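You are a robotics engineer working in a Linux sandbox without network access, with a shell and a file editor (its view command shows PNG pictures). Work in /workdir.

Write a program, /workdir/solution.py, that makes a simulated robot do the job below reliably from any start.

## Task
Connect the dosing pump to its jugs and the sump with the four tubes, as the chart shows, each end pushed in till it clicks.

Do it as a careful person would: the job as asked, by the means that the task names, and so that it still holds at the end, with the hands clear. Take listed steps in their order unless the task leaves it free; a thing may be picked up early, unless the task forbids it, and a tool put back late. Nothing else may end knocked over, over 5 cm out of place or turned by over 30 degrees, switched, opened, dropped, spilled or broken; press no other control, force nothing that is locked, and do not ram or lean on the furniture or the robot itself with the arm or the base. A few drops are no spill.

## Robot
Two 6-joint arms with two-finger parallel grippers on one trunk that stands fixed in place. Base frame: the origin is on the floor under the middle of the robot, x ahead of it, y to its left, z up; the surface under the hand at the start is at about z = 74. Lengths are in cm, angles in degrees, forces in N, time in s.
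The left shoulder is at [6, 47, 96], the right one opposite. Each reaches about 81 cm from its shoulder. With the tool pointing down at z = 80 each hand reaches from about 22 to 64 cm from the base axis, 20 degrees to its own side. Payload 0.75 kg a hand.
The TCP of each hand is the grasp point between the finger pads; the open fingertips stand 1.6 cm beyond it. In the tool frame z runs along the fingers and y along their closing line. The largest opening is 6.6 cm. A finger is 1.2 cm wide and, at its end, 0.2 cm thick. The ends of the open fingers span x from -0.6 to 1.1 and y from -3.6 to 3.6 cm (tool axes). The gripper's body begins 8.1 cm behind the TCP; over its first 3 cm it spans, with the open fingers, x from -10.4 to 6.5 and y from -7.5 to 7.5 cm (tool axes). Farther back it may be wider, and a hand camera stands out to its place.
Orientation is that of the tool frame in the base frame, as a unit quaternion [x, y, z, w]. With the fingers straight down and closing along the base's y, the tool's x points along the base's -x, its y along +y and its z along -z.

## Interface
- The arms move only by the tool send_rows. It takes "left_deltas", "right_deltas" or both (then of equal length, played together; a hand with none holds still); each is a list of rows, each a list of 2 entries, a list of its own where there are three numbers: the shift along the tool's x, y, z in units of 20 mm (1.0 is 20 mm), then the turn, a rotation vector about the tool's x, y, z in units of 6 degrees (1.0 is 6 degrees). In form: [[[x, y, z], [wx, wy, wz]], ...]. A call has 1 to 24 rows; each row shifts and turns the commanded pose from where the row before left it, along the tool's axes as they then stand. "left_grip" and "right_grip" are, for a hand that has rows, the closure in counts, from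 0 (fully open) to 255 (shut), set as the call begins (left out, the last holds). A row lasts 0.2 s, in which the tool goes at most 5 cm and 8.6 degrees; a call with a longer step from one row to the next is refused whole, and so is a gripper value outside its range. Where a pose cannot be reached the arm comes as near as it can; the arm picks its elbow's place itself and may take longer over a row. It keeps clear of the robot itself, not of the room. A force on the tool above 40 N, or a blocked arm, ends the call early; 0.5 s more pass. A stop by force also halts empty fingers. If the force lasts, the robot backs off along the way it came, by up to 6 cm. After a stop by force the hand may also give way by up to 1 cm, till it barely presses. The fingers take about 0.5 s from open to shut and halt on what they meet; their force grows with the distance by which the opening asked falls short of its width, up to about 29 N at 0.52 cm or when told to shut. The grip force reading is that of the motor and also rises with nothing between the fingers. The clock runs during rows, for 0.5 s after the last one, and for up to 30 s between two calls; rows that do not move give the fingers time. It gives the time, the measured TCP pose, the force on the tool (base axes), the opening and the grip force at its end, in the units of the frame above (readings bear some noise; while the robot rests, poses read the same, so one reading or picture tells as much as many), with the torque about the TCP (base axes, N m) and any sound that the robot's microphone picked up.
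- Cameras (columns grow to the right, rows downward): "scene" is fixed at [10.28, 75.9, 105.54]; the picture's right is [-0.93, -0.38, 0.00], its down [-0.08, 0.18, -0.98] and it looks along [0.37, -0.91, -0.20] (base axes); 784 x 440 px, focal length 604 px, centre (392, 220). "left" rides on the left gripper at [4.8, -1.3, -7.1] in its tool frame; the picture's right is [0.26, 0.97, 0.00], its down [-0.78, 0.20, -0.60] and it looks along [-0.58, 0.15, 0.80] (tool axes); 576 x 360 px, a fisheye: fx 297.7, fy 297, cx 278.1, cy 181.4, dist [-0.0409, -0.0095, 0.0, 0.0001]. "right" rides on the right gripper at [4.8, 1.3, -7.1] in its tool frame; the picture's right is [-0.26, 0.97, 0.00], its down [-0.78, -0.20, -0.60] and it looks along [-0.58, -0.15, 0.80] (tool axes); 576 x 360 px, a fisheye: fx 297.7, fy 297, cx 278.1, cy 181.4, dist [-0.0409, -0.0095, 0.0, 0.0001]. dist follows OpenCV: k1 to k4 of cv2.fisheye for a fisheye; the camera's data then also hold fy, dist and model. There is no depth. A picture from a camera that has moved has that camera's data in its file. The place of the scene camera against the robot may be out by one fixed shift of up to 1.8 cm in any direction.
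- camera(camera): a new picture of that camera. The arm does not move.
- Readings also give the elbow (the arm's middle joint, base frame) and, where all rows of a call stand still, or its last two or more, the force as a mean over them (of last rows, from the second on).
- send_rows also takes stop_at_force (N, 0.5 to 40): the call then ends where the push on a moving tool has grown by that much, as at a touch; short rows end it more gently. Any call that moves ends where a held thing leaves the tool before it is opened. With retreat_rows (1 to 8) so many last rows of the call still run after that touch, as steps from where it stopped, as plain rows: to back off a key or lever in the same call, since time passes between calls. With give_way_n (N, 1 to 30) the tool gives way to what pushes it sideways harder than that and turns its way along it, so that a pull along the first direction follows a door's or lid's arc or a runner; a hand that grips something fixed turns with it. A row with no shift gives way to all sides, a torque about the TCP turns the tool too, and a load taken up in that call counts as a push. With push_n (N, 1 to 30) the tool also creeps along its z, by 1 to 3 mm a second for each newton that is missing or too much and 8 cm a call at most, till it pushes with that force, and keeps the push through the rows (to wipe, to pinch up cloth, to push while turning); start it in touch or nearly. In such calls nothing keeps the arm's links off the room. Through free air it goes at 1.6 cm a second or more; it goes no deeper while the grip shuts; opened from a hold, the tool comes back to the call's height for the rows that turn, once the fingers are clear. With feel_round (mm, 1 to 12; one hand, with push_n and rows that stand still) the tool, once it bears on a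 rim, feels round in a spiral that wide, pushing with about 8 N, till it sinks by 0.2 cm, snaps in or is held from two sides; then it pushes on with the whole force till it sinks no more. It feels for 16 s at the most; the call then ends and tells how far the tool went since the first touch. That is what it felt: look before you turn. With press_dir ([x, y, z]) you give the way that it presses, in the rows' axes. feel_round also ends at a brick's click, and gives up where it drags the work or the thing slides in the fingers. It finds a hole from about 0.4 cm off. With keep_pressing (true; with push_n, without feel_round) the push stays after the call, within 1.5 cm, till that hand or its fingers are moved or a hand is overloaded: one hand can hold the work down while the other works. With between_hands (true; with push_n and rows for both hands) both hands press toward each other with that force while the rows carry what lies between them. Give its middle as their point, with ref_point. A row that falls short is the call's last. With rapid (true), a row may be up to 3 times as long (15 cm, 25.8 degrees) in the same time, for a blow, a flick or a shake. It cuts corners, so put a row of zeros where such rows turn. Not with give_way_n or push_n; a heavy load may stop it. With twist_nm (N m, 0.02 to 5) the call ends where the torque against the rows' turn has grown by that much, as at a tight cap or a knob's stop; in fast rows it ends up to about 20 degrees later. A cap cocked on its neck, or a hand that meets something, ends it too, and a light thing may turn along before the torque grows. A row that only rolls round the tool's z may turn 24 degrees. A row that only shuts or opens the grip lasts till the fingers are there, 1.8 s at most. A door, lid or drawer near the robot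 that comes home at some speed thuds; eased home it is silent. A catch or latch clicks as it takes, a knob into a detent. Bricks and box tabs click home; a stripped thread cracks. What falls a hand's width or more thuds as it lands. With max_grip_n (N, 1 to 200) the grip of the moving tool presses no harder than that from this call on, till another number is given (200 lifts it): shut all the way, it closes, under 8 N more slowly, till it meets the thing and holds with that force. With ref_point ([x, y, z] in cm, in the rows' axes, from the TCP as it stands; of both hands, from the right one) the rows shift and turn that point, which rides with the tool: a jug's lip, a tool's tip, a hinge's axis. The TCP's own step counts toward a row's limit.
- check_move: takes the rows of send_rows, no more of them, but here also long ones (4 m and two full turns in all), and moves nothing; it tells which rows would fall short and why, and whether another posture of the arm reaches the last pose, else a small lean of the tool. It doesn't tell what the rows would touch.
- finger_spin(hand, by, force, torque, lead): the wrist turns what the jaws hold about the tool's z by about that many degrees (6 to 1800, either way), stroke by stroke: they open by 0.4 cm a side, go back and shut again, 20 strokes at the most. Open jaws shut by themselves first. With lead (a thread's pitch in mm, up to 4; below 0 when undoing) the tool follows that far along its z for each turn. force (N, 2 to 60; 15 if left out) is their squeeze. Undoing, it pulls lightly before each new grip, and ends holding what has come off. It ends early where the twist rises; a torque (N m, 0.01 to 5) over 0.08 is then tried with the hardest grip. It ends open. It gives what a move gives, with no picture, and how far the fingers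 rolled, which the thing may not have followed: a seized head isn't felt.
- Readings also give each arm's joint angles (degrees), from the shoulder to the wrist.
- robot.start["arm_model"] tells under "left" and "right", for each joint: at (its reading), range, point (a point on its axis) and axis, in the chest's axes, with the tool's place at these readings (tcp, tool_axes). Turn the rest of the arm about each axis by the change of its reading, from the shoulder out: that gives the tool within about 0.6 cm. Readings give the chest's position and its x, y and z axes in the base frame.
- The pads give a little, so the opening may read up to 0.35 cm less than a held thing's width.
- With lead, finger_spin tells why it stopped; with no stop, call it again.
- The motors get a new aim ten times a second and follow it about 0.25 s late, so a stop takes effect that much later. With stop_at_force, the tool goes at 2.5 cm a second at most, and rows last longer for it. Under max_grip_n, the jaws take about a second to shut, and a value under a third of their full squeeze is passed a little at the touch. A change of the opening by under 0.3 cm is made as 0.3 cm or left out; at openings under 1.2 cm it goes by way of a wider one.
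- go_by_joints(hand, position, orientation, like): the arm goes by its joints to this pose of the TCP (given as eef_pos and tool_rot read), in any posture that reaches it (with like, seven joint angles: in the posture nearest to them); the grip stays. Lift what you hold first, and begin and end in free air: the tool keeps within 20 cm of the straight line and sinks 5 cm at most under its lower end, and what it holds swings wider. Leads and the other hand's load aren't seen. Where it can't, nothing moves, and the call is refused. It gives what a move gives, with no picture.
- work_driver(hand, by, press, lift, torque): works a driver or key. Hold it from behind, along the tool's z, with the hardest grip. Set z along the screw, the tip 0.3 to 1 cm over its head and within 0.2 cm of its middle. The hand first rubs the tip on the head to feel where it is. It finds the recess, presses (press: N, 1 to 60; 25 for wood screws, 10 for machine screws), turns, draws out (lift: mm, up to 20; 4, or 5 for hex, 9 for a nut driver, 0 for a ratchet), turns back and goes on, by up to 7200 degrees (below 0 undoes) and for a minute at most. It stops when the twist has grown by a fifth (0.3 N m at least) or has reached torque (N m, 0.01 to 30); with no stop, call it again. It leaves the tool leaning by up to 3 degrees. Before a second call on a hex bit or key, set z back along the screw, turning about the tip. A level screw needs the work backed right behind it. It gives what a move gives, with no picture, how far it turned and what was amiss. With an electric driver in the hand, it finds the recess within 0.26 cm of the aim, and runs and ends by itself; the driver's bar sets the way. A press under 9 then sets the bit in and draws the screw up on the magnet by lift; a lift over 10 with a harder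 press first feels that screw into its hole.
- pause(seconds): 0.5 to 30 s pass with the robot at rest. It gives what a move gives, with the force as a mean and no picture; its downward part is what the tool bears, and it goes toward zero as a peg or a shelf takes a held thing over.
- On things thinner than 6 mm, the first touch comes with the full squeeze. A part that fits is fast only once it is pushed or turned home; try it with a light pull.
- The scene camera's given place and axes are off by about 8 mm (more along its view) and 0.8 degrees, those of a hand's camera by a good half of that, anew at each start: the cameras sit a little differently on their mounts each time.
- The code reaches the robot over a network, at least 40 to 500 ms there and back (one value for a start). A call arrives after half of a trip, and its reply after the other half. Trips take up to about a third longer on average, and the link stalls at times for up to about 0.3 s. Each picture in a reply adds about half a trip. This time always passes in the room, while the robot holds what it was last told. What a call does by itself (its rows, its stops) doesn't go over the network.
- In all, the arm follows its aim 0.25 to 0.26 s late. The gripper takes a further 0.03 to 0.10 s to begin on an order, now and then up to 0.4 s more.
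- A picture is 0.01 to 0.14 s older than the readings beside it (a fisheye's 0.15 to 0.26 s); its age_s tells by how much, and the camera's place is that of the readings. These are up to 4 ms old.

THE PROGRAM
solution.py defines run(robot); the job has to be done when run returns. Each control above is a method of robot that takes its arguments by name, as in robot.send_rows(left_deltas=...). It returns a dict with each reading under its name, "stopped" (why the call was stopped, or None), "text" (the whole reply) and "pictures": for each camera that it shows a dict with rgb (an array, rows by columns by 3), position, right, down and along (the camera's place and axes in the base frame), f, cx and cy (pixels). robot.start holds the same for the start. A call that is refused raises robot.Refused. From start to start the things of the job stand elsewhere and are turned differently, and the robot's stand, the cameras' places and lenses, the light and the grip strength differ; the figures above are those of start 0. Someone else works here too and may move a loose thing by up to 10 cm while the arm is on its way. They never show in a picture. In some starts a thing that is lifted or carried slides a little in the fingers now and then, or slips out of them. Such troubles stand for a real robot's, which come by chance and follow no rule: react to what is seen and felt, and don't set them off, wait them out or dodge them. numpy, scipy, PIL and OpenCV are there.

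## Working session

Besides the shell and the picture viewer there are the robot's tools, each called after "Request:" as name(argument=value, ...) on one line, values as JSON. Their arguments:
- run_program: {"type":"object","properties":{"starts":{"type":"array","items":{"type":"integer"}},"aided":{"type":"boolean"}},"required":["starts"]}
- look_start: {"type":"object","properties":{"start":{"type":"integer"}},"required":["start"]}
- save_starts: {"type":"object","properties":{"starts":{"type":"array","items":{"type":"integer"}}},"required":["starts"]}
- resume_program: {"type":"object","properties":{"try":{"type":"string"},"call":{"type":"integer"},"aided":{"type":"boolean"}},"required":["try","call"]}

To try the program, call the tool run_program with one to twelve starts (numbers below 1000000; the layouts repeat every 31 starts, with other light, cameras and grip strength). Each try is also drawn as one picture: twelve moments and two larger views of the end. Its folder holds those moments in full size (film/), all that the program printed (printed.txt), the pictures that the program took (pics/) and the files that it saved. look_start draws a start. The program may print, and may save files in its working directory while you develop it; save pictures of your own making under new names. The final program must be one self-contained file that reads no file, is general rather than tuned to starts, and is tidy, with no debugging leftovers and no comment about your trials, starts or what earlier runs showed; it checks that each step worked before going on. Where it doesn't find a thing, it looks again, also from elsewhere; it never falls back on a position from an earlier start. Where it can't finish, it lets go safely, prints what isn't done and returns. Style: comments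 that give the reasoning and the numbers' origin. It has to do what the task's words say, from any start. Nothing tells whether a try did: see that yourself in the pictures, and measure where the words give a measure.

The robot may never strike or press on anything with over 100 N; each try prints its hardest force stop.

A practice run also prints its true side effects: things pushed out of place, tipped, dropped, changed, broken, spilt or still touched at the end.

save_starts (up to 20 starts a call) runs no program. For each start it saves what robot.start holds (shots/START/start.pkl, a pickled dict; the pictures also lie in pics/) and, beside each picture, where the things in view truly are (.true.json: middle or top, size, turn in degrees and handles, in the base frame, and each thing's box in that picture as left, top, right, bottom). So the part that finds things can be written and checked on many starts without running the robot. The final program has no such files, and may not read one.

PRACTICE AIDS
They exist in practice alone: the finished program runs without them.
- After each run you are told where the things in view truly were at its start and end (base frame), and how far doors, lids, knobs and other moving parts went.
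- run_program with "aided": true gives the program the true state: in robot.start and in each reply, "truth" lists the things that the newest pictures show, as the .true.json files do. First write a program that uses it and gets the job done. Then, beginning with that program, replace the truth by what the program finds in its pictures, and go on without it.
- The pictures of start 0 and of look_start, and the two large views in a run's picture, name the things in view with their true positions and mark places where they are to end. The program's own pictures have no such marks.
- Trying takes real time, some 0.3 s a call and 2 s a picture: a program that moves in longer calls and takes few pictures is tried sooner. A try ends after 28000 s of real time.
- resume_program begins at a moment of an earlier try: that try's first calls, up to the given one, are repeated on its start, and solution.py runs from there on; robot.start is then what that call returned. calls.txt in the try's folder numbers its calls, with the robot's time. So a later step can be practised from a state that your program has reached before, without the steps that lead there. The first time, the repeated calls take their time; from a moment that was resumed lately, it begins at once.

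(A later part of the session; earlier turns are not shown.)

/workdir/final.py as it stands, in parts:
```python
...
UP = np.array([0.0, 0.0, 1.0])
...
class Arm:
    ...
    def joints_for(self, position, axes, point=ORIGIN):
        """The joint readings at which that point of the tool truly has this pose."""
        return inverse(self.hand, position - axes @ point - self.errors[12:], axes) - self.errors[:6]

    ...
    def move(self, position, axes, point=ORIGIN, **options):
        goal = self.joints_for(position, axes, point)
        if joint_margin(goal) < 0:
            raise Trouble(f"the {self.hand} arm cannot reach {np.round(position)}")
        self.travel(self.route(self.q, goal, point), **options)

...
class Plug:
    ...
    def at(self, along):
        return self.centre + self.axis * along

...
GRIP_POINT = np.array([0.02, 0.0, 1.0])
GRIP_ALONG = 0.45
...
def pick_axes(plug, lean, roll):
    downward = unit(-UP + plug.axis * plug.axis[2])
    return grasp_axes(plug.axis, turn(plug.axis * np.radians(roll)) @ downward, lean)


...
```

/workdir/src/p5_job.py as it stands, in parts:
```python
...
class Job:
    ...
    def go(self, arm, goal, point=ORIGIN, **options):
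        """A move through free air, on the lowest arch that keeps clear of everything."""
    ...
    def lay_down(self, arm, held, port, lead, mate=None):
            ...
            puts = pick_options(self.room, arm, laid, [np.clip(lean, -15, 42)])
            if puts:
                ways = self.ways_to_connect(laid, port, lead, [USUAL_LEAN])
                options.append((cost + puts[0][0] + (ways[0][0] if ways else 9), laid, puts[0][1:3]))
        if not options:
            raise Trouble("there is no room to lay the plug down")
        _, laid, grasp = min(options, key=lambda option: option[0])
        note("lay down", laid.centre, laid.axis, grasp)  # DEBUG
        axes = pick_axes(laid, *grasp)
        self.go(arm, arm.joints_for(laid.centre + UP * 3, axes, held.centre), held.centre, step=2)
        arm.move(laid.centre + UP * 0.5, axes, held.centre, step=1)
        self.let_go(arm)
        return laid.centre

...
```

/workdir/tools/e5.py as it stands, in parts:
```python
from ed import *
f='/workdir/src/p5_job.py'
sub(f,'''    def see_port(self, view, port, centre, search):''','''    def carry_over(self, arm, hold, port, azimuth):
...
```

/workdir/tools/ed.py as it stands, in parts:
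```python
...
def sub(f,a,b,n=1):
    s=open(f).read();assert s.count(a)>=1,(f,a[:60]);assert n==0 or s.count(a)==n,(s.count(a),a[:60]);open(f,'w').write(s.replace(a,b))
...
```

```bash
cd /workdir && sed -n 1,149p src/p4_room.py; grep -n "" runs/046_start423/notes.txt | sed -n 1,60p | cut -c1-220
```

```text
from p3_map import *  # PART
from dbg import note  # DEBUG

# ---------------------------------------------------------------------------------------
# The things on the table, and how near the hand comes to them
# ---------------------------------------------------------------------------------------


class Port:
    def __init__(self, thing, label, colour, offset):
        self.thing, self.colour, self.offset = thing, colour, np.array([*offset, 0.0])
        self.name = f"{thing.name} {label}".strip()
        # The jugs stand to the pump's left, the sump to its right.
        self.side = {"jug": 1, "pump": 0, "sump": -1}[thing.kind]
        self.taken = self.clicked = False

    @property
    def centre(self):
        return self.thing.position + rot_z(self.thing.yaw) @ self.offset


class Thing:
    """A jug, the pump or the sump. Its frame is level with its ports, x pointing to its back;
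    boxes are (x from, x to, y from, y to, top) in that frame."""

    def __init__(self, name, kind, top, boxes, ports):
        self.name, self.kind, self.top, self.boxes = name, kind, top, boxes
        self.ports = [Port(self, *port) for port in ports]
        self.position, self.yaw = None, 0.0

    def locate(self, marks):
        """Lays the pattern of the free ports over the rings found. True if it is there."""
        free = [port for port in self.ports if not port.taken]
        rings = [m for m in marks if m.kind == self.kind and len(m.sightings) > 1]
        pairs = [(port.offset, m.centre, len(m.sightings)) for port in free for m in rings if m.colour == port.colour]
        best = 0, None
        for offset, centre, _ in pairs:
            yaws = [np.radians(bearing(c - centre) - bearing(o - offset)) for o, c, _ in pairs if o is not offset]
            for yaw in [self.yaw] + [wrap(y) for y in yaws if abs(wrap(y)) < 1]:
                fits = [p for p in pairs if np.linalg.norm(rot_z(yaw) @ (p[0] - offset) + centre - p[1]) < 0.5]
                score = len(fits) + sum(p[2] for p in fits) / 1000
                if len(fits) >= min(len(free), 3) and score > best[0]:
                    best = score, fits
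        if best[1] is None:
            return False
        offsets, centres = (np.array([fit[i] for fit in best[1]]) for i in (0, 1))
        if len(offsets) > 1:
            a, b = offsets - offsets.mean(0), centres - centres.mean(0)
            self.yaw = np.arctan2(np.cross(a, b)[:, 2].sum(), (a * b).sum())
        self.position = centres.mean(0) - rot_z(self.yaw) @ offsets.mean(0)
        if self.kind == "jug":
            self.turn_to_lid([view for m in rings if m.colour == free[0].colour for view, _ in m.sightings])
        return True

    def turn_to_lid(self, views):
        """One ring does not show how a jug is turned, but the sides of its coloured lid do."""
        port, yaws = self.ports[0], np.radians(np.arange(-40, 41, 2))
        centre = port.centre
        inside, outside = (np.array([[x, y * sign, 0] for x in np.arange(-5, 5.1, 0.5) for sign in (1, -1)])
                           - port.offset for y in (3.9, 4.6))
        contrast = [sum(sign * sample(view.coloured[port.colour], view.project(centre + side @ rot_z(yaw).T)).sum()
                        for view in views for sign, side in ((1, inside), (-1, outside))) for yaw in yaws]
        self.yaw = yaws[np.argmax(np.convolve(contrast, np.ones(3), "same"))]
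        self.position = centre - rot_z(self.yaw) @ port.offset


def box_distance(points, box):
    outside = np.column_stack([np.maximum(box[0] - points[:, 0], points[:, 0] - box[1]),
                               np.maximum(box[2] - points[:, 1], points[:, 1] - box[3]), points[:, 2] - box[4]])
    return np.linalg.norm(np.maximum(outside, 0), axis=1) + np.minimum(outside.max(1), 0)


def rod_distance(points, start, end):
    share = np.clip((points - start) @ (end - start) / np.sum((end - start) ** 2), 0, 1)
    return np.linalg.norm(points - start - share[:, None] * (end - start), axis=1)


def hand_outline(side, opening):
    """Points over the hand's surface in the tool frame: the tapered fingers, their rail, the
    fisheye camera, the second camera opposite it, and the round body up to the wrist."""
    points = []
    for z in (1.65, 1.1, 0.5, 0, -0.8, -1.7, -2.7, -3.8, -5, -6.3):
        low, high, thick = (np.interp(z, (-5, 0, 1.65), sizes)
                            for sizes in ((-3.1, -0.9, -0.1), (2.7, 1.1, 0.6), (2.7, 0.8, 0.2)))
        points += [(x, sign * (opening / 2 + y), z) for x in np.linspace(low, high, 3)
                   for y in (0, thick) for sign in (1, -1)]
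    points += [(x, y, z) for x in (-3.5, -0.6, 2.3) for y in np.linspace(-7.5, 7.5, 9) for z in (-7.5, -10.5)]
    points += [(5.2 + x, y - 1.5 * side, z - 8.3) for x in (-1.3, 1.3) for y in (-1.3, 1.3) for z in (-1.3, 1.3)]
    points += [(x, y, z) for x, z in ((-11.4, -11.4), (-10.4, -9.2), (-8, -10), (-6, -11), (-8, -13.7))
               for y in (-2.1, 0, 2.1)]
    points += [(4 * np.cos(a), 4 * np.sin(a), z) for a in np.arange(8) * np.pi / 4 for z in (-13, -17, -21, -24)]
    return np.array(points)


# The robot's trunk and its platform, as check_move outlines them.
ROBOT_BODY = [(-30, 12, -40, 40, 125), (-30, 16.5, -60, 60, 83.7)]


def body_distance(arm, q, outline):
    """The robot keeps a hand off its own body by the readings, not by where the hand truly is."""
    position, axes = forward(arm.hand, q)
    return min(box_distance(position + outline @ axes.T, box).min() for box in ROBOT_BODY)


class Room:
    def __init__(self):
        jug = [(-5.5, 5.5, -4.25, 4.25, 0.0), (0.5, 4.8, -2.0, 2.0, 1.3)]
        self.calcium = Thing("calcium jug", "jug", JUG_TOP, jug, [("", "red", (-3.0, 0))])
        self.buffer = Thing("buffer jug", "jug", JUG_TOP, jug, [("", "blue", (-3.0, 0))])
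        self.pump = Thing("pump", "pump", PUMP_TOP, [(-5.2, 5.2, -9.5, 9.5, 0.1)],
                          [("A in", "red", (-3.6, 6.9)), ("A out", "red", (-3.6, 2.7)),
                           ("B in", "blue", (-3.6, -2.7)), ("B out", "blue", (-3.6, -6.9))])
        self.sump = Thing("sump", "sump", SUMP_TOP, [(-6.1, 6.1, -10, 10, 0.05)],
                          [("A", "red", (-4.5, 5.2)), ("B", "blue", (-4.5, -1.2))])
        self.things = [self.calcium, self.buffer, self.pump, self.sump]
        self.ports = [port for thing in self.things for port in thing.ports]
        # The chart is added once the pump, which it stands behind, is found.
        self.walls = list(ROBOT_BODY)
        self.plugs = []
        # Grasps (arm, lean, roll) that have failed on the plug now being fitted.
        self.failed = []

    def distance(self, points, skip=None, table=True, loose=True):
        """How far the nearest of these points is from everything but the plug to skip."""
        found = [box_distance(points, wall) for wall in self.walls]
        if table:
            found.append(points[:, 2] - TABLE)
        for thing in self.things:
            if thing.position is not None:
                local = (points - thing.position) @ rot_z(thing.yaw)
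                found += [box_distance(local, box) for box in thing.boxes]
                # A seated plug stands 3.3 cm high, and its tube goes on upward for a while.
                found += [rod_distance(points, port.centre, port.centre + 6 * UP) - BODY_RADIUS
                          for port in thing.ports if port.taken and port is not skip]
        return min(np.min(found), self.plug_distance(points, skip) if loose else np.inf)

    def floor(self, point):
        """The height of the surface under a point: the table, or a thing's top with some to spare."""
        return max([TABLE] + [thing.top + box[4] + 0.1 for thing in self.things if thing.position is not None
                              for box in thing.boxes
                              if box_distance((point - thing.position)[None] * [1, 1, 0] @ rot_z(thing.yaw), box) <= 0])

    def plug_distance(self, points, skip=None):
        return min((rod_distance(points, plug.at(-0.3), plug.at(1.3)).min() - BODY_RADIUS
                    for plug in self.plugs if plug is not skip), default=np.inf)

    def tube_distance(self, points):
        """A loose tube lies doubled up, running some 17 cm straight back from both its plugs."""
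        return min((rod_distance(points, plug.at(-17), plug.at(PIN_TIP)).min() for plug in self.plugs), default=np.inf)
1:50 survey 0.40 ((plug 9) (plug 9) (plug 9) (pump 12) (pump 15) (pump 15) (pump 9) (plug 6) (plug 6) (plug 6) (jug 7) (plug 9) (jug 2) (sump 5) (port 1) (sump 3))
2:50 plugs ((red [32.55 -9.67 74.73] -91.01) (red [37.16 -9.69 74.73] -91.59) (blue [39.51 -18.19 74.69] 81.88) (red [34.39 -19.04 74.74] 88.21) (red [29.77 -18.95 74.75] 88.55) (blue [36.45 1.73 74.73] -109.14) (blue [4
3:53 new? ()
4:55 new? (([36.27 1.84 74.86] [-0.32 -0.95 -0.03] 0.94))
5:57 new? (([36.30 1.73 74.58] [-0.33 -0.94 0.05] 0.89))
6:59 new? (([36.39 1.68 74.55] [-0.32 -0.95 0.00] 0.96))
7:61 new? (([36.39 1.70 74.75] [-0.34 -0.94 0.00] 0.93))
8:61 way buffer jug (0.07 left [36.39 1.70 74.75] [-0.34 -0.94 0.00] (40 0 3.20) True 0.00)
9:63 pick view [0.02 -0.00 -0.01] [-0.32 -0.95 -0.01] 0.99 err[-0.18 0.03 -0.06]
10:65 pick view [0.02 0.01 -0.02] [-0.32 -0.95 -0.02] 0.99 err[-0.18 0.04 -0.07]
11:67 down 1.30 0 0.18
12:68 down 0.50 0 0.12
13:70 down 0 1 0.08
14:71 closed 1.38 [-0.33 0.00 0.77] [0.77 0.00 0.64]
15:73 held [-0.38 -0.00 0.82] [0.78 -0.01 0.63] (0.82 0.86 0.21 0.52 0.20 0.13 0.13) err[-0.17 0.03 -0.04]
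16:75 hang [31.00 10.00 111.00] -170.00 0 [-57.08 21.28 50.01 1.82 106.03 -129.79]
17:77 hang [31.00 10.00 111.00] -170.00 0 [-57.10 21.25 49.58 2.59 107.10 42.55]
18:78 hang [31.00 10.00 111.00] -170.00 0 [-57.55 -15.51 111.49 3.16 28.49 65.57]
19:79 hang [40.44 5.71 111.00] -170.00 0 [-48.30 2.41 92.06 -10.50 31.19 81.62]
20:80 hang [46.35 6.75 92.53] -170.00 1 [-39.17 21.80 100.00 -57.60 20.30 128.61]
21:80 insert buffer jug left -100
22:83 hold change 0.12 -0.00 0.88
23:83 ring [-0.05 0.13 0.13] 0.84
24:85 hold change 0.29 0.00 0.85
25:85 ring [-0.06 0.14 0.13] 0.88
26:88 hold change 0.38 -0.00 0.85
27:88 ring [-0.07 0.15 0.10] 0.80
28:92 at 0 0 [0.15 -0.01 0.00] [-0.01 0.00 -1.00]
29:93 press 3 [0.08 -0.06 -0.28] [1.90 -1.20 5.40] 
30:94 press 5 [0.10 -0.07 -0.36] [3.30 -1.60 7.70] 
31:95 press 7 [0.09 -0.07 -0.42] [3.00 -0.60 9.80] 
32:96 press 10 [0.10 -0.08 -0.55] [7.30 -3.50 13.90] 
33:97 press 13 [0.08 -0.07 -0.61] [4.90 -3.60 17.40] 
34:98 press 16 [0.10 -0.07 -0.66] [5.00 -2.70 21.10] 
35:99 press 19 [0.08 -0.06 -1.05] [-0.20 -2.70 21.00] heard: snap
36:105 new? ()
37:107 new? (([41.82 -3.51 76.05] [-0.73 -0.01 -0.68] 0.82))
38:107 way pump B in (0.19 right [41.82 -3.51 76.05] [-0.73 -0.01 -0.68] (40 0 3.20) True 0)
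39:110 pick view [-0.03 -0.06 0.40] [-0.71 -0.03 -0.71] 0.94 err[-0.33 0.12 0.53]
40:112 pick view [0.11 -0.11 -0.20] [-0.73 -0.03 -0.68] 0.86 err[-0.21 0.06 -0.06]
41:114 down 1.30 0 0.11
42:115 down 0.50 0 0.12
43:117 down 0 1 0.33
44:118 closed 1.22 [-0.44 0.00 0.51] [0.76 0.00 0.65]
45:120 held [1.16 -0.00 0.26] [0.76 -0.06 0.64] (0.13 0.17 0.24 0.25 0.15 0.46 0.87) err[-0.20 0.07 -0.02]
46:120 lay down [30.00 2.02 74.75] [-0.92 0.39 0.00] (40.06 0)
47:122 P: pump B in: the right arm stopped: stopped in row 6 (right hand): F at 53 N 
48:124 lay down [30.00 2.52 74.75] [-0.82 0.57 0.00] (40.06 0)
49:133 new? ()
50:135 new? (([33.94 1.35 75.63] [-0.81 0.14 -0.57] 0.91))
51:135 way pump B in (0.22 right [33.94 1.35 75.63] [-0.81 0.14 -0.57] (40 0 3.20) True 0)
52:138 pick view [-0.02 0.03 0.32] [-0.82 0.13 -0.56] 0.87 err[-0.26 0.05 0.32]
53:140 pick view [-0.03 0.04 0.35] [-0.81 0.13 -0.57] 0.87 err[-0.27 0.06 0.34]
54:142 down 1.30 0 0.24
55:143 down 0.50 0 0.22
56:145 down 0 1 0.24
57:146 closed 1.31 [-0.35 0.00 0.49] [0.76 0.00 0.65]
58:148 held [-0.50 0.02 0.84] [0.77 0.01 0.64] (0.68 0.66 0.23 0.24 0.14 0.10 0.11) err[-0.24 0.01 0.04]
59:150 insert pump B in right 60
60:153 hold change 0.18 -0.00 0.96
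```

```bash
cd /workdir/tools && cat > /tmp/e.py <<'E'
from ed import *
sub("p5_job.py", """        axes = pick_axes(laid, *grasp)
        self.go(arm, arm.joints_for(laid.centre + UP * 3, axes, held.centre), held.centre, step=2)
        arm.move(laid.centre + UP * 0.5, axes, held.centre, step=1)
""", """        # The hand goes to the pose that was found clear, however the plug lies in its fingers.
        axes, place = pick_axes(laid, *grasp), laid.at(GRIP_ALONG)
        self.go(arm, arm.joints_for(place + UP * 3, axes, GRIP_POINT), GRIP_POINT, step=2)
        arm.move(place + UP * 0.5, axes, GRIP_POINT, step=1)
""")
E
cat ed.py; PYTHONPATH=. python /tmp/e.py && python build.py && cd .. && diff <(grep -v "# DEBUG" v/solution_035.py) final.py | head -220; python -m pyflakes final.py; awk 'length>120' final.py | wc -l
```

```text
import re
def sub(f,a,b,n=1):
    s=open(f).read();assert s.count(a)>=1,(f,a[:60]);assert n==0 or s.count(a)==n,(s.count(a),a[:60]);open(f,'w').write(s.replace(a,b))
def between(f,a,b,new):
    s=open(f).read();i=s.index(a);j=s.index(b,i) if b else len(s);open(f,'w').write(s[:i]+new+s[j:])
0Traceback (most recent call last):
  File "/tmp/e.py", line 2, in <module>
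    sub("p5_job.py", """        axes = pick_axes(laid, *grasp)
    ~~~^^^^^^^^^^^^^^^^^^^^^^^^^^^^^^^^^^^^^^^^^^^^^^^^^^^^^^^
            self.go(arm, arm.joints_for(laid.centre + UP * 3, axes, held.centre), held.centre, step=2)
            ^^^^^^^^^^^^^^^^^^^^^^^^^^^^^^^^^^^^^^^^^^^^^^^^^^^^^^^^^^^^^^^^^^^^^^^^^^^^^^^^^^^^^^^^^^
    ...<4 lines>...
            arm.move(place + UP * 0.5, axes, GRIP_POINT, step=1)
            ^^^^^^^^^^^^^^^^^^^^^^^^^^^^^^^^^^^^^^^^^^^^^^^^^^^^
    """)
    ^^^^
  File "/workdir/tools/ed.py", line 3, in sub
    s=open(f).read();assert s.count(a)>=1,(f,a[:60]);assert n==0 or s.count(a)==n,(s.count(a),a[:60]);open(f,'w').write(s.replace(a,b))
      ~~~~^^^
FileNotFoundError: [Errno 2] No such file or directory: 'p5_job.py'
python3.13: No module named pyflakes
awk: fatal: cannot open file `final.py' for reading: No such file or directory
```

```bash
cd /workdir/tools && sed -i 's#"p5_job.py"#"../src/p5_job.py"#' /tmp/e.py && PYTHONPATH=. python /tmp/e.py && python build.py; cd /workdir && diff v/solution_035.py final.py | head -230; awk 'length>120' final.py | wc -l; python -m py_compile final.py && echo ok
```

```text
1847 lines
185c185
<     def send(self, poses, grip=None, free=True, **options):
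---
>     def send(self, poses, grip=None, free=True, must_arrive=True, **options):
209c209,210
<                 raise Trouble(f"the {self.hand} arm stopped: {reply['stopped'] or 'out of reach'}")
---
>                 if reply["stopped"] or must_arrive:
>                     raise Trouble(f"the {self.hand} arm stopped: {reply['stopped'] or 'out of reach'}")
295c296
<     def relax(self, **options):
---
>     def relax(self):
297c298
<         self.follow([self.q + self.band_middle], step=0.8, free=False, **options)
---
>         self.follow([self.q + self.band_middle], step=0.8, free=False, must_arrive=False)
300c301
<         self.send([(self.command_position, self.command_axes)] * 4, grip=opening, free=False)
---
>         self.send([(self.command_position, self.command_axes)] * 4, grip=opening, free=False, must_arrive=False)
405a407,411
>     def shows(self, point):
>         """Whether a point lies inside the picture, with some pixels to spare."""
>         pixel = self.project(point)
>         return (pixel > 5).all() and (pixel < np.array(self.pale.shape[::-1]) - 5).all()
> 
1116,1119c1122,1127
<         # It may slide along the pads and swing between them, but hardly toward either.
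<         fits = [fit_plug([view], expected, np.array([0, 1.0, 0]), (0.5, 0.4, 0.08, 10, 2), reaches)
<                 for reaches in ((5, 3, 2, 1.5, 1.5), (16, 12, 8, 5, 3, 2, 1.5, 1.5))]
<         self.plug = self.first = plug = fits[1] if fits[1].score > fits[0].score + 0.05 else fits[0]
---
>         # It may slide along the pads and swing between them, but hardly toward either. Each start
>         # is a slide, the first search widths, and the margin by which its fit has to be better.
>         starts = [(0, (), 0), (0, (16, 12, 8), 0.05)] + [(slide, (8,), 0.12) for slide in (-1, -0.5, 0.5, 1, 1.5)]
>         fits = [fit_plug([view], Plug(expected.colour, expected.at(slide), expected.axis), np.array([0, 1.0, 0]),
>                          (0.5, 0.4, 0.08, 10, 2), (*wide, 5, 3, 2, 1.5, 1.5)) for slide, wide, _ in starts]
>         self.plug = self.first = plug = fits[np.argmax([fit.score - start[2] for fit, start in zip(fits, starts)])]
1127a1136,1140
>     @property
>     def firm(self):
>         """Whether the pads lie on the body. Coming down, the hand can push the plug off by its tube."""
>         return abs((GRIP_POINT - self.plug.centre) @ self.plug.axis - GRIP_ALONG) < 0.6
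> 
1417c1430,1434
<             views.append(self.look(arm))
---
>             view = self.look(arm)
>             # A plug that stands steeply comes into the picture only when the hand is low.
>             if not view.shows(plug.at(BODY_FRONT)):
>                 continue
>             views.append(view)
1451,1452c1468,1478
<     def let_go(self, arm):
<         """Opens just enough to clear the plug and draws the fingers back along their length."""
---
>     def draw_back(self, arm, distance):
>         """Draws the fingers back along their length, if the arm reaches there."""
>         position, axes = arm.pose()
>         goal = arm.joints_for(position - axes[:, 2] * distance, axes)
>         if joint_margin(goal) > 0:
>             arm.travel(arm.route(arm.q, goal, ORIGIN), step=1.5)
> 
>     def let_go(self, arm, upward=False):
>         """Opens just enough to clear the plug and draws back. A hand that came down from above leaves
>         upward, too: if a fitted tube's arch has sunk toward the robot, the camera stands inside it,
>         and going straight back would drag the jug and the pump along."""
1455,1459c1481,1484
<         position, axes = arm.pose()
<         for way in (-axes[:, 2] * 3, -axes[:, 2] * 9):
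<             goal = arm.joints_for(position + way, axes)
<             if joint_margin(goal) > 0:
<                 arm.travel(arm.route(arm.q, goal, ORIGIN), step=1.5)
---
>         self.draw_back(arm, 3)
>         if upward:
>             self.rise(arm, CARRY_HEIGHT - arm.pose(GRIP_POINT)[0][2])
>         self.draw_back(arm, 6)
1499,1501c1524,1527
<         axes = pick_axes(laid, *grasp)
<         self.go(arm, arm.joints_for(laid.centre + UP * 3, axes, held.centre), held.centre, step=2)
<         arm.move(laid.centre + UP * 0.5, axes, held.centre, step=1)
---
>         # The hand goes to the pose that was found clear, however the plug lies in its fingers.
>         axes, place = pick_axes(laid, *grasp), laid.at(GRIP_ALONG)
>         self.go(arm, arm.joints_for(place + UP * 3, axes, GRIP_POINT), GRIP_POINT, step=2)
>         arm.move(place + UP * 0.5, axes, GRIP_POINT, step=1)
1688c1714
<     def choose(self, plugs, port, anchor, second):
---
>     def choose(self, plugs, port, anchor, second, attempt):
1690,1691c1716,1718
<         the plug in. One that lies too near something is taken more steeply and laid in the open."""
<         ways, waiting = [], self.room.plugs
---
>         the plug in. One that lies too near something is taken more steeply and laid in the open;
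>         that detour counts for more as the attempts run out."""
>         ways, waiting, detour = [], self.room.plugs, 4 + 2 * max(0, attempt - 2)
1701c1728
<             ways += [(3 * odd + 4 + cost + ((lean - 20) / 40) ** 2, arm, plug, (lean, *grasp), lead, False)
---
>             ways += [(3 * odd + detour + cost + ((lean - 20) / 40) ** 2, arm, plug, (lean, *grasp), lead, False)
1711,1714d1737
<         arm.relax()
<         if hold is not None and HELD_WIDTH / 2 < arm.opening < 2:
<             self.rise(arm, 5)
<             return self.lay_down(arm, hold.plug, port, lead)
1716,1720c1739,1751
<         if arm.opening < 2:
<             if place[2] < TABLE + 8:
<                 arm.move(place - UP * max(0, place[2] - TABLE - 2.5), arm.pose()[1], GRIP_POINT, step=1)
<             self.let_go(arm)
<         self.rise(arm, 8)
---
>         try:
>             arm.relax()
>             if hold is not None and HELD_WIDTH / 2 < arm.opening < 2:
>                 self.rise(arm, 5)
>                 return self.lay_down(arm, hold.plug, port, lead)
>             if arm.opening < 2:
>                 if place[2] < TABLE + 8:
>                     arm.move(place - UP * max(0, place[2] - TABLE - 2.5), arm.pose()[1], GRIP_POINT, step=1)
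>                 self.let_go(arm)
>             self.rise(arm, 8)
>         except Trouble as trouble:
>             print(f"{port.name}: {trouble}")
>             self.free_hands()
1728c1759
<         for _ in range(8):
---
>         for attempt in range(8):
1733c1764
<                 arm, plug, grasp, lead, direct = self.choose(plugs, port, anchor, second)
---
>                 arm, plug, grasp, lead, direct = self.choose(plugs, port, anchor, second, attempt)
1744c1775
<                 if not (direct and options):
---
>                 if not (direct and options and hold.firm):
1755c1786,1787
<                 if hold is None and not isinstance(trouble, PlugGone):
---
>                 # A plug that has merely been moved speaks against the grasp only if that keeps happening.
>                 if hold is None and (attempt > 1 or not isinstance(trouble, PlugGone)):
1762c1794
<             self.let_go(arm)
---
>             self.let_go(arm, upward=not second)
0
ok
```

```bash
cd /workdir && cp final.py solution.py && cp final.py v/solution_047.py && rm -rf src_047 && cp -r src src_047
```

```text
(no output)
```

Request:
run_program(starts=[500,501,502,503,504,505,506,507,508,509,510,516])

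```text
start 500: the program ran to its end; ended at 687 s after 389 calls; force stops 0; side effects: none; picture: runs/047_start500/film.png
truly, at the start (base frame, cm): red dosing tube middle [35.8, 27.4, 74.4]; red tube plug middle [36.5, 15.8, 74.8], turned 17.0 degrees; red tube plug middle [41.0, 16.9, 74.8], turned -168.0 degrees; blue dosing tube middle [28.0, 33.3, 74.4]; blue tube plug middle [28.1, 21.6, 74.8], turned -170.0 degrees; blue tube plug middle [32.6, 22.6, 74.8], turned 14.0 degrees; red dosing tube middle [29.2, -3.6, 74.4]; red tube plug middle [24.0, 6.9, 74.8], turned 17.0 degrees; red tube plug middle [28.5, 8.1, 74.8], turned -167.0 degrees; blue dosing tube middle [31.5, -15.7, 74.5]; blue tube plug middle [33.6, -4.1, 74.8], turned -109.0 degrees; blue tube plug middle [38.1, -6.1, 74.8], turned 155.0 degrees; twin dosing pump middle [50.2, 6.2, 78.0], turned -93.0 degrees; nano sump middle [51.3, -19.3, 79.3], turned -97.0 degrees; buffer jug middle [51.7, 22.4, 79.9], turned -93.0 degrees; calcium jug middle [50.5, 34.1, 79.9], turned -93.0 degrees
truly, at the end (base frame, cm): red dosing tube middle [50.1, 22.7, 93.6]; red tube plug middle [47.5, 34.3, 85.8], turned 72.0 degrees; red tube plug middle [47.0, 13.3, 83.2], turned -134.0 degrees; blue dosing tube middle [51.3, 11.6, 93.1]; blue tube plug middle [48.7, 22.6, 85.7], turned 68.0 degrees; blue tube plug middle [46.5, 3.7, 83.1], turned -125.0 degrees; red dosing tube middle [49.8, -1.1, 93.4]; red tube plug middle [47.5, -13.5, 85.7], turned 96.0 degrees; red tube plug middle [46.8, 9.0, 83.2], turned -23.0 degrees; blue dosing tube middle [48.9, -8.8, 94.1]; blue tube plug middle [46.6, -19.9, 85.8], turned 103.0 degrees; blue tube plug middle [46.3, -0.5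, 83.1], turned -37.0 degrees; calcium jug middle [50.5, 34.1, 79.9], turned -93.0 degrees
All eight plugs clicked home.

start 501: the program ran to its end; ended at 732 s after 405 calls; force stops 0; side effects: none; picture: runs/047_start501/film.png
truly, at the start (base frame, cm): red dosing tube middle [29.0, -1.5, 74.3]; red tube plug middle [25.3, -12.9, 74.8], turned 13.0 degrees; red tube plug middle [29.7, -11.9, 74.8], turned -168.0 degrees; blue dosing tube middle [22.8, 13.2, 74.4]; blue tube plug middle [22.6, 1.5, 74.8], turned -171.0 degrees; blue tube plug middle [27.1, 2.3, 74.8], turned -172.0 degrees; red dosing tube middle [26.2, -44.5, 74.4]; red tube plug middle [22.1, -33.6, 74.8], turned 11.0 degrees; red tube plug middle [26.6, -32.8, 74.8], turned -172.0 degrees; blue dosing tube middle [35.9, -34.4, 74.4]; blue tube plug middle [29.4, -24.6, 74.8], turned -160.0 degrees; blue tube plug middle [33.6, -22.9, 74.8], turned 25.0 degrees; buffer jug middle [42.2, 1.7, 79.9], turned -89.0 degrees; twin dosing pump middle [43.5, -15.9, 78.0], turned -96.0 degrees; nano sump middle [47.1, -38.3, 79.3], turned -90.0 degrees; calcium jug middle [45.9, 13.1, 79.9], turned -95.0 degrees
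truly, at the end (base frame, cm): red dosing tube middle [39.1, 1.3, 93.4]; red tube plug middle [43.0, 13.2, 85.7], turned 48.0 degrees; red tube plug middle [40.6, -8.7, 83.1], turned 119.0 degrees; blue dosing tube middle [43.6, -8.8, 92.7]; blue tube plug middle [39.2, 1.6, 85.7], turned 100.0 degrees; blue tube plug middle [39.6, -18.2, 83.1], turned -67.0 degrees; red dosing tube middle [37.3, -25.1, 82.5]; red tube plug middle [40.2, -12.9, 83.2], turned 33.0 degrees; red tube plug middle [42.6, -33.1, 85.8], turned -113.0 degrees; blue dosing tube middle [43.6, -29.3, 94.3]; blue tube plug middle [42.6, -39.5, 85.7], turned 77.0 degrees; blue tube plug middle [39.1, -22.4, 83.1], turned -40.0 degrees; nano sump middle [47.1, -38.3, 79.3], turned -90.0 degrees; twin dosing pump middle [43.5, -15.9, 78.0], turned -96.0 degrees
All eight plugs clicked home.

start 502: the program ran to its end; ended at 756 s after 392 calls; force stops 0; side effects: none; picture: runs/047_start502/film.png
truly, at the start (base frame, cm): red dosing tube middle [39.5, -5.0, 74.3]; red tube plug middle [32.6, -14.6, 74.8], turned -19.0 degrees; red tube plug middle [36.9, -16.2, 74.8], turned 159.0 degrees; blue dosing tube middle [31.2, 6.4, 74.4]; blue tube plug middle [31.5, -5.3, 74.8], turned -169.0 degrees; blue tube plug middle [36.0, -4.3, 74.8], turned 44.0 degrees; red dosing tube middle [29.3, -40.6, 74.4]; red tube plug middle [29.0, -28.9, 74.8], turned -8.0 degrees; red tube plug middle [33.5, -29.7, 74.8], turned 168.0 degrees; blue dosing tube middle [42.4, -29.7, 74.4]; blue tube plug middle [40.9, -18.1, 74.8], turned 174.0 degrees; blue tube plug middle [45.5, -18.4, 74.8], turned -1.0 degrees; nano sump middle [57.4, -38.5, 79.3], turned -79.0 degrees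; calcium jug middle [54.6, 14.7, 79.9], turned -95.0 degrees; buffer jug middle [59.1, 2.0, 79.9], turned -77.0 degrees; twin dosing pump middle [55.9, -14.9, 78.0], turned -95.0 degrees
truly, at the end (base frame, cm): red dosing tube middle [53.8, 2.6, 93.7]; red tube plug middle [51.7, 14.9, 85.7], turned 69.0 degrees; red tube plug middle [52.9, -7.7, 83.1], turned -178.0 degrees; blue dosing tube middle [58.4, -9.7, 92.5]; blue tube plug middle [56.2, 1.3, 85.7], turned 87.0 degrees; blue tube plug middle [52.1, -17.2, 83.1], turned -96.0 degrees; red dosing tube middle [56.0, -22.7, 93.3]; red tube plug middle [52.0, -34.2, 85.7], turned 109.0 degrees; red tube plug middle [52.5, -12.0, 83.2], turned -29.0 degrees; blue dosing tube middle [54.9, -28.8, 92.4]; blue tube plug middle [53.2, -40.5, 85.7], turned 111.0 degrees; blue tube plug middle [51.7, -21.5, 83.1], turned -38.0 degrees; nano sump middle [57.4, -38.5, 79.3], turned -79.0 degrees
All eight plugs clicked home.

start 503: the program ran to its end; ended at 888 s after 411 calls; force stops 0; side effects: none; picture: runs/047_start503/film.png
truly, at the start (base frame, cm): red dosing tube middle [44.4, 20.9, 74.4]; red tube plug middle [39.9, 10.1, 74.8], turned -9.0 degrees; red tube plug middle [44.4, 9.2, 74.8], turned 166.0 degrees; blue dosing tube middle [27.3, 21.6, 74.3]; blue tube plug middle [31.5, 10.7, 74.8], turned -147.0 degrees; blue tube plug middle [35.4, 13.2, 74.8], turned -147.0 degrees; red dosing tube middle [43.1, -11.7, 74.4]; red tube plug middle [35.0, -3.3, 74.8], turned 35.0 degrees; red tube plug middle [38.9, -0.8, 74.8], turned -149.0 degrees; blue dosing tube middle [45.6, -20.0, 74.5]; blue tube plug middle [41.0, -9.5, 74.8], turned 9.0 degrees; blue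 tube plug middle [45.4, -8.2, 74.8], turned 16.0 degrees; nano sump middle [55.7, -25.8, 79.3], turned -97.0 degrees; twin dosing pump middle [56.0, -0.3, 78.0], turned -98.0 degrees; buffer jug middle [55.3, 16.2, 79.9], turned -84.0 degrees
truly, at the end (base frame, cm): red dosing tube middle [57.2, 16.5, 93.6]; red tube plug middle [56.2, 28.4, 85.7], turned 84.0 degrees; red tube plug middle [53.3, 7.0, 83.2], turned -102.0 degrees; blue dosing tube middle [56.8, 5.3, 92.5]; blue tube plug middle [52.3, 15.8, 85.7], turned 71.0 degrees; blue tube plug middle [52.1, -2.5, 83.1], turned -158.0 degrees; red dosing tube middle [55.8, -8.3, 93.3]; red tube plug middle [51.8, -20.1, 85.7], turned 108.0 degrees; red tube plug middle [52.8, 2.7, 83.2], turned -36.0 degrees; blue dosing tube middle [53.7, -14.6, 92.3]; blue tube plug middle [51.0, -26.4, 85.7], turned 99.0 degrees; blue tube plug middle [51.6, -6.7, 83.1], turned -41.0 degrees
sump B: the plug does not lie as it did
All eight plugs clicked home.

start 504: the program ran to its end; ended at 666 s after 407 calls; force stops 0; side effects: none; picture: runs/047_start504/film.png
truly, at the start (base frame, cm): red dosing tube middle [39.9, 10.5, 74.3]; red tube plug middle [36.0, -0.8, 74.8], turned 13.0 degrees; red tube plug middle [40.4, 0.1, 74.8], turned -169.0 degrees; blue dosing tube middle [29.6, 21.7, 74.4]; blue tube plug middle [33.6, 10.7, 74.8], turned -150.0 degrees; blue tube plug middle [37.5, 13.1, 74.8], turned -155.0 degrees; red dosing tube middle [34.3, -28.2, 74.4]; red tube plug middle [30.3, -17.2, 74.8], turned 10.0 degrees; red tube plug middle [34.9, -16.5, 74.8], turned -173.0 degrees; blue dosing tube middle [43.6, -27.1, 74.4]; blue tube plug middle [42.3, -15.4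, 74.8], turned 173.0 degrees; blue tube plug middle [46.9, -15.8, 74.8], turned -2.0 degrees; buffer jug middle [52.7, 16.3, 79.9], turned -84.0 degrees; twin dosing pump middle [54.1, 0.2, 78.0], turned -93.0 degrees; nano sump middle [56.9, -22.1, 79.3], turned -82.0 degrees; calcium jug middle [56.0, 29.5, 79.9], turned -98.0 degrees
truly, at the end (base frame, cm): red dosing tube middle [52.6, 17.3, 93.6]; red tube plug middle [53.0, 29.9, 85.8], turned 63.0 degrees; red tube plug middle [50.8, 7.3, 83.1], turned -180.0 degrees; blue dosing tube middle [53.8, 5.7, 93.2]; blue tube plug middle [49.7, 16.0, 85.9], turned 60.0 degrees; blue tube plug middle [50.3, -2.3, 83.1], turned -148.0 degrees; red dosing tube middle [53.8, -5.9, 93.8]; red tube plug middle [51.8, -17.5, 85.7], turned 110.0 degrees; red tube plug middle [50.6, 3.1, 83.2], turned -35.0 degrees; blue dosing tube middle [54.0, -13.4, 94.2]; blue tube plug middle [52.6, -23.9, 85.7], turned 109.0 degrees; blue tube plug middle [50.2, -6.5, 83.2], turned -24.0 degrees
pump A in: the plug is not in the fingers
All eight plugs clicked home.

start 505: the program ran to its end; ended at 780 s after 409 calls; force stops 0; side effects: none; picture: runs/047_start505/film.png
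truly, at the start (base frame, cm): red dosing tube middle [45.5, 9.6, 74.3]; red tube plug middle [40.7, 0.3, 74.8], turned -35.0 degrees; red tube plug middle [44.5, -2.4, 74.8], turned 144.0 degrees; blue dosing tube middle [29.2, 6.9, 74.4]; blue tube plug middle [29.0, -4.8, 74.8], turned -171.0 degrees; blue tube plug middle [33.5, -4.0, 74.8], turned 13.0 degrees; red dosing tube middle [32.9, -26.9, 74.4]; red tube plug middle [29.7, -15.6, 74.8], turned 6.0 degrees; red tube plug middle [34.3, -15.3, 74.8], turned -177.0 degrees; blue dosing tube middle [42.8, -24.6, 74.4]; blue tube plug middle [40.4, -13.2, 74.8], turned 178.0 degrees; blue tube plug middle [45.0, -13.1, 74.8], turned 3.0 degrees; buffer jug middle [53.6, 11.1, 79.9], turned -97.0 degrees; calcium jug middle [51.8, 23.0, 79.9], turned -91.0 degrees; nano sump middle [53.4, -28.9, 79.3], turned -83.0 degrees; twin dosing pump middle [54.1, -5.7, 78.0], turned -96.0 degrees
truly, at the end (base frame, cm): red dosing tube middle [49.6, 10.2, 90.8]; red tube plug middle [48.9, 23.0, 85.7], turned 65.0 degrees; red tube plug middle [51.3, 1.5, 83.1], turned -139.0 degrees; blue dosing tube middle [53.8, 0.8, 93.7]; blue tube plug middle [50.6, 11.5, 85.7], turned 93.0 degrees; blue tube plug middle [50.2, -7.9, 83.2], turned -135.0 degrees; red dosing tube middle [52.0, -12.6, 93.6]; red tube plug middle [48.3, -24.3, 85.7], turned 108.0 degrees; red tube plug middle [50.8, -2.6, 83.2], turned -37.0 degrees; blue dosing tube middle [51.0, -20.0, 94.6]; blue tube plug middle [49.1, -30.6, 85.8], turned 96.0 degrees; blue tube plug middle [49.7, -12.2, 83.1], turned -24.0 degrees; nano sump middle [53.4, -28.9, 79.3], turned -83.0 degrees
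All eight plugs clicked home.

start 506: the program ran to its end; ended at 892 s after 508 calls; force stops 0; side effects: none; picture: runs/047_start506/film.png
truly, at the start (base frame, cm): red dosing tube middle [32.2, 2.6, 74.4]; red tube plug middle [30.8, -8.9, 74.8], turned 5.0 degrees; red tube plug middle [34.9, -8.7, 74.8], turned 178.0 degrees; blue dosing tube middle [32.6, 14.7, 74.4]; blue tube plug middle [26.9, 4.0, 74.8], turned 151.0 degrees; blue tube plug middle [33.7, 3.0, 74.8], turned -98.0 degrees; red dosing tube middle [26.2, -31.5, 74.4]; red tube plug middle [23.6, -20.1, 74.8], turned 3.0 degrees; red tube plug middle [28.2, -20.0, 74.8], turned 179.0 degrees; blue dosing tube middle [41.7, -25.4, 74.4]; blue tube plug middle [37.5, -14.5, 74.8], turned -172.0 degrees; blue tube plug middle [42.0, -13.7, 74.8], turned 13.0 degrees; nano sump middle [51.7, -34.3, 79.3], turned -89.0 degrees; buffer jug middle [47.3, 6.9, 79.9], turned -101.0 degrees; calcium jug middle [49.5, 19.0, 79.9], turned -90.0 degrees; twin dosing pump middle [51.9, -11.2, 78.0], turned -101.0 degrees
truly, at the end (base frame, cm): red dosing tube middle [51.5, 5.1, 93.7]; red tube plug middle [46.9, 16.3, 85.8], turned 114.0 degrees; red tube plug middle [49.7, -3.7, 83.2], turned -160.0 degrees; blue dosing tube middle [41.0, 1.2, 82.7]; blue tube plug middle [44.3, 7.5, 85.8], turned 78.0 degrees; blue tube plug middle [53.1, 1.0, 75.0], turned 77.0 degrees; red dosing tube middle [43.6, -19.5, 85.9]; red tube plug middle [48.9, -8.0, 83.2], turned 24.0 degrees; red tube plug middle [47.1, -29.1, 85.8], turned -109.0 degrees; blue dosing tube middle [49.9, -25.3, 94.4]; blue tube plug middle [47.2, -35.5, 85.8], turned 87.0 degrees; blue tube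 plug middle [47.2, -17.4, 83.2], turned -51.0 degrees; nano sump middle [51.7, -34.3, 79.3], turned -89.0 degrees
pump B in: the plug does not stand in the pump B in
pump B in: the plug is not in the fingers
pump B in: the blue plug lies where it cannot be taken
pump B in: the blue plug lies where it cannot be taken
pump B in: the blue plug lies where it cannot be taken
pump B in: the blue plug lies where it cannot be taken
pump B in: the blue plug lies where it cannot be taken
pump B in: the blue plug lies where it cannot be taken
Leaving the tube from the buffer jug to the pump B in: no plug could be put into the pump B in
pump B in: the blue plug lies where it cannot be taken
pump B in: the blue plug lies where it cannot be taken
pump B in: the blue plug lies where it cannot be taken
pump B in: the blue plug lies where it cannot be taken
pump B in: the blue plug lies where it cannot be taken
pump B in: the blue plug lies where it cannot be taken
pump B in: the blue plug lies where it cannot be taken
pump B in: the blue plug lies where it cannot be taken
Leaving the tube from the buffer jug to the pump B in: no plug could be put into the pump B in
No plug has clicked into: pump B in

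start 507: the program ran to its end; ended at 751 s after 429 calls; force stops 0; side effects: none; picture: runs/047_start507/film.png
truly, at the start (base frame, cm): red dosing tube middle [31.7, 0.1, 74.4]; red tube plug middle [33.6, -11.4, 74.8], turned 24.0 degrees; red tube plug middle [37.9, -9.8, 74.8], turned -161.0 degrees; blue dosing tube middle [22.7, 10.5, 74.3]; blue tube plug middle [23.1, -1.2, 74.8], turned -168.0 degrees; blue tube plug middle [27.6, -0.1, 74.8], turned 16.0 degrees; red dosing tube middle [27.7, -22.8, 74.4]; red tube plug middle [25.2, -11.4, 74.8], turned 3.0 degrees; red tube plug middle [29.8, -11.3, 74.8], turned 179.0 degrees; blue dosing tube middle [34.6, -36.1, 74.4]; blue tube plug middle [34.7, -24.4, 74.8], turned 166.0 degrees; blue tube plug middle [39.2, -25.4, 74.8], turned -9.0 degrees; buffer jug middle [49.0, 6.0, 79.9], turned -105.0 degrees; twin dosing pump middle [49.4, -10.8, 78.0], turned -92.0 degrees; calcium jug middle [49.3, 19.4, 79.9], turned -85.0 degrees; nano sump middle [52.8, -35.5, 79.3], turned -94.0 degrees
truly, at the end (base frame, cm): red dosing tube middle [45.7, 5.9, 87.6]; red tube plug middle [46.3, 19.1, 85.7], turned 61.0 degrees; red tube plug middle [46.0, -3.8, 83.2], turned -146.0 degrees; blue dosing tube middle [44.1, -2.4, 83.9]; blue tube plug middle [45.7, -13.3, 83.2], turned 142.0 degrees; blue tube plug middle [46.1, 6.7, 85.7], turned 104.0 degrees; red dosing tube middle [51.0, -17.9, 93.0]; red tube plug middle [48.7, -29.9, 85.7], turned 129.0 degrees; red tube plug middle [45.9, -8.0, 83.2], turned -32.0 degrees; blue dosing tube middle [50.2, -24.4, 92.0]; blue tube plug middle [48.2, -36.2, 85.8], turned 97.0 degrees; blue tube plug middle [45.6, -17.6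, 83.1], turned -39.0 degrees; nano sump middle [52.8, -35.5, 79.3], turned -94.0 degrees; calcium jug middle [49.3, 19.4, 79.9], turned -85.0 degrees
All eight plugs clicked home.

start 508: the program ran to its end; ended at 649 s after 389 calls; force stops 0; side effects: none; picture: runs/047_start508/film.png
truly, at the start (base frame, cm): red dosing tube middle [42.3, 18.6, 74.4]; red tube plug middle [39.4, 7.3, 74.8], turned -5.0 degrees; red tube plug middle [43.9, 7.0, 74.8], turned 175.0 degrees; blue dosing tube middle [37.3, 10.5, 74.4]; blue tube plug middle [39.3, -1.0, 74.8], turned -160.0 degrees; blue tube plug middle [43.6, 0.7, 74.8], turned 24.0 degrees; red dosing tube middle [31.7, -24.7, 74.4]; red tube plug middle [32.4, -13.0, 74.8], turned -13.0 degrees; red tube plug middle [36.9, -14.2, 74.8], turned 163.0 degrees; blue dosing tube middle [42.0, -19.6, 74.4]; blue tube plug middle [39.7, -8.1, 74.8], turned 178.0 degrees; blue tube plug middle [44.3, -8.1, 74.8], turned 3.0 degrees; buffer jug middle [51.4, 18.2, 79.9], turned -93.0 degrees; calcium jug middle [56.1, 30.5, 79.9], turned -86.0 degrees; twin dosing pump middle [53.4, 1.2, 78.0], turned -84.0 degrees; nano sump middle [55.6, -23.2, 79.3], turned -87.0 degrees
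truly, at the end (base frame, cm): red dosing tube middle [53.0, 17.6, 93.7]; red tube plug middle [53.0, 30.2, 85.8], turned 89.0 degrees; red tube plug middle [49.1, 7.7, 83.2], turned -134.0 degrees; blue dosing tube middle [52.7, 7.5, 93.4]; blue tube plug middle [48.4, 18.4, 85.7], turned 91.0 degrees; blue tube plug middle [50.1, -1.8, 83.1], turned -141.0 degrees; red dosing tube middle [52.8, -6.1, 93.6]; red tube plug middle [50.8, -18.2, 85.7], turned 108.0 degrees; red tube plug middle [49.5, 3.5, 83.2], turned -24.0 degrees; blue dosing tube middle [53.7, -13.8, 94.1]; blue tube plug middle [51.2, -24.6, 85.8], turned 91.0 degrees; blue tube plug middle [50.6, -6.0, 83.1], turned -30.0 degrees
calcium jug: the plug does not lie as it did
All eight plugs clicked home.

start 509: the program ran to its end; ended at 632 s after 380 calls; force stops 0; side effects: none; picture: runs/047_start509/film.png
truly, at the start (base frame, cm): red dosing tube middle [46.0, 13.4, 74.4]; red tube plug middle [44.6, 1.8, 74.8], turned 7.0 degrees; red tube plug middle [49.2, 2.2, 74.8], turned -178.0 degrees; blue dosing tube middle [37.4, 16.6, 74.4]; blue tube plug middle [35.0, 5.1, 74.8], turned 178.0 degrees; blue tube plug middle [39.6, 5.1, 74.8], turned 2.0 degrees; red dosing tube middle [30.7, -22.0, 74.5]; red tube plug middle [30.9, -10.2, 74.8], turned -13.0 degrees; red tube plug middle [36.6, -11.8, 74.8], turned -106.0 degrees; blue dosing tube middle [36.4, -13.5, 74.4]; blue tube plug middle [34.9, -1.9, 74.8], turned 173.0 degrees; blue tube plug middle [39.5, -2.2, 74.8], turned 3.0 degrees; nano sump middle [54.6, -22.3, 79.3], turned -90.0 degrees; twin dosing pump middle [58.8, -0.7, 78.0], turned -95.0 degrees; buffer jug middle [56.7,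 16.1, 79.9], turned -100.0 degrees; calcium jug middle [58.0, 28.4, 79.9], turned -87.0 degrees
truly, at the end (base frame, cm): red dosing tube middle [57.3, 16.2, 94.0]; red tube plug middle [55.0, 28.2, 85.8], turned 102.0 degrees; red tube plug middle [55.9, 6.5, 83.1], turned -134.0 degrees; blue dosing tube middle [57.8, 5.7, 93.4]; blue tube plug middle [53.8, 16.6, 85.7], turned 80.0 degrees; blue tube plug middle [55.0, -3.1, 83.1], turned -153.0 degrees; red dosing tube middle [55.5, -6.7, 93.9]; red tube plug middle [50.1, -17.1, 85.8], turned 108.0 degrees; red tube plug middle [55.5, 2.2, 83.2], turned -26.0 degrees; blue dosing tube middle [54.6, -14.4, 94.6]; blue tube plug middle [50.1, -23.5, 85.8], turned 99.0 degrees; blue tube plug middle [54.7, -7.4, 83.2], turned -41.0 degrees
All eight plugs clicked home.

start 510: the program ran to its end; ended at 904 s after 432 calls; force stops 0; side effects: none; picture: runs/047_start510/film.png
truly, at the start (base frame, cm): red dosing tube middle [38.6, 0.5, 74.3]; red tube plug middle [33.1, -10.0, 74.8], turned -8.0 degrees; red tube plug middle [37.7, -10.7, 74.8], turned -9.0 degrees; blue dosing tube middle [43.2, 5.9, 74.5]; blue tube plug middle [38.8, -4.5, 74.8], turned 160.0 degrees; blue tube plug middle [43.1, -6.1, 74.8], turned 156.0 degrees; red dosing tube middle [28.0, -33.9, 74.3]; red tube plug middle [29.1, -22.2, 74.8], turned -16.0 degrees; red tube plug middle [33.5, -23.5, 74.8], turned 162.0 degrees; blue dosing tube middle [35.5, -28.6, 74.4]; blue tube plug middle [36.6, -16.9, 74.8], turned 161.0 degrees; blue tube plug middle [41.0, -18.2, 74.8], turned -14.0 degrees; buffer jug middle [51.7, 6.7, 79.9], turned -96.0 degrees; nano sump middle [54.0, -35.5,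 79.3], turned -94.0 degrees; twin dosing pump middle [55.9, -10.7, 78.0], turned -85.0 degrees; calcium jug middle [54.5, 19.0, 79.9], turned -90.0 degrees
truly, at the end (base frame, cm): red dosing tube middle [53.8, 5.9, 93.2]; red tube plug middle [51.5, 18.9, 85.7], turned 61.0 degrees; red tube plug middle [51.7, -4.1, 83.1], turned -167.0 degrees; blue dosing tube middle [54.1, -3.3, 93.0]; blue tube plug middle [48.8, 7.0, 85.7], turned 81.0 degrees; blue tube plug middle [52.6, -13.7, 83.1], turned -98.0 degrees; red dosing tube middle [53.3, -18.3, 93.7]; red tube plug middle [49.9, -30.0, 85.7], turned 112.0 degrees; red tube plug middle [52.1, -8.4, 83.2], turned -24.0 degrees; blue dosing tube middle [53.4, -26.0, 94.2]; blue tube plug middle [49.4, -36.4, 85.7], turned 109.0 degrees; blue tube plug middle [52.9, -17.9, 83.1], turned -37.0 degrees; nano sump middle [54.0, -35.5, 79.3], turned -94.0 degrees
calcium jug: the plug does not lie as it did
All eight plugs clicked home.

start 516: the program ran to its end; ended at 770 s after 407 calls; force stops 0; side effects: none; picture: runs/047_start516/film.png
truly, at the start (base frame, cm): red dosing tube middle [35.5, 1.0, 75.0]; red tube plug middle [32.6, -10.3, 74.8], turned 1.0 degrees; red tube plug middle [37.3, -10.3, 74.8], turned 0.0 degrees; blue dosing tube middle [38.0, 12.7, 74.3]; blue tube plug middle [32.1, 2.7, 74.8], turned 160.0 degrees; blue tube plug middle [36.4, 1.1, 74.8], turned -16.0 degrees; red dosing tube middle [31.9, -29.9, 74.4]; red tube plug middle [29.8, -18.4, 74.8], turned 1.0 degrees; red tube plug middle [34.4, -18.5, 74.8], turned 177.0 degrees; blue dosing tube middle [40.3, -29.4, 74.4]; blue tube plug middle [39.6, -17.7, 74.8], turned 170.0 degrees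; blue tube plug middle [44.2, -18.3, 74.8], turned -5.0 degrees; buffer jug middle [54.5, 7.5, 79.9], turned -90.0 degrees; twin dosing pump middle [53.7, -8.8, 78.0], turned -84.0 degrees; calcium jug middle [63.0, 19.0, 79.9], turned -72.0 degrees; nano sump middle [55.5, -32.2, 79.3], turned -79.0 degrees
truly, at the end (base frame, cm): red dosing tube middle [57.4, 5.2, 92.9]; red tube plug middle [60.2, 18.1, 85.7], turned 58.0 degrees; red tube plug middle [49.5, -2.3, 83.1], turned 162.0 degrees; blue dosing tube middle [47.5, -1.4, 85.8]; blue tube plug middle [50.5, -11.9, 83.1], turned -148.0 degrees; blue tube plug middle [51.5, 7.5, 85.7], turned 75.0 degrees; red dosing tube middle [53.1, -16.7, 93.7]; red tube plug middle [50.1, -28.0, 85.7], turned 128.0 degrees; red tube plug middle [49.9, -6.6, 83.1], turned -14.0 degrees; blue dosing tube middle [53.3, -22.7, 92.8]; blue tube plug middle [51.3, -34.3, 85.7], turned 102.0 degrees; nano sump middle [55.5, -32.2, 79.3], turned -79.0 degrees
calcium jug: the plug does not lie as it did
All eight plugs clicked home.
```

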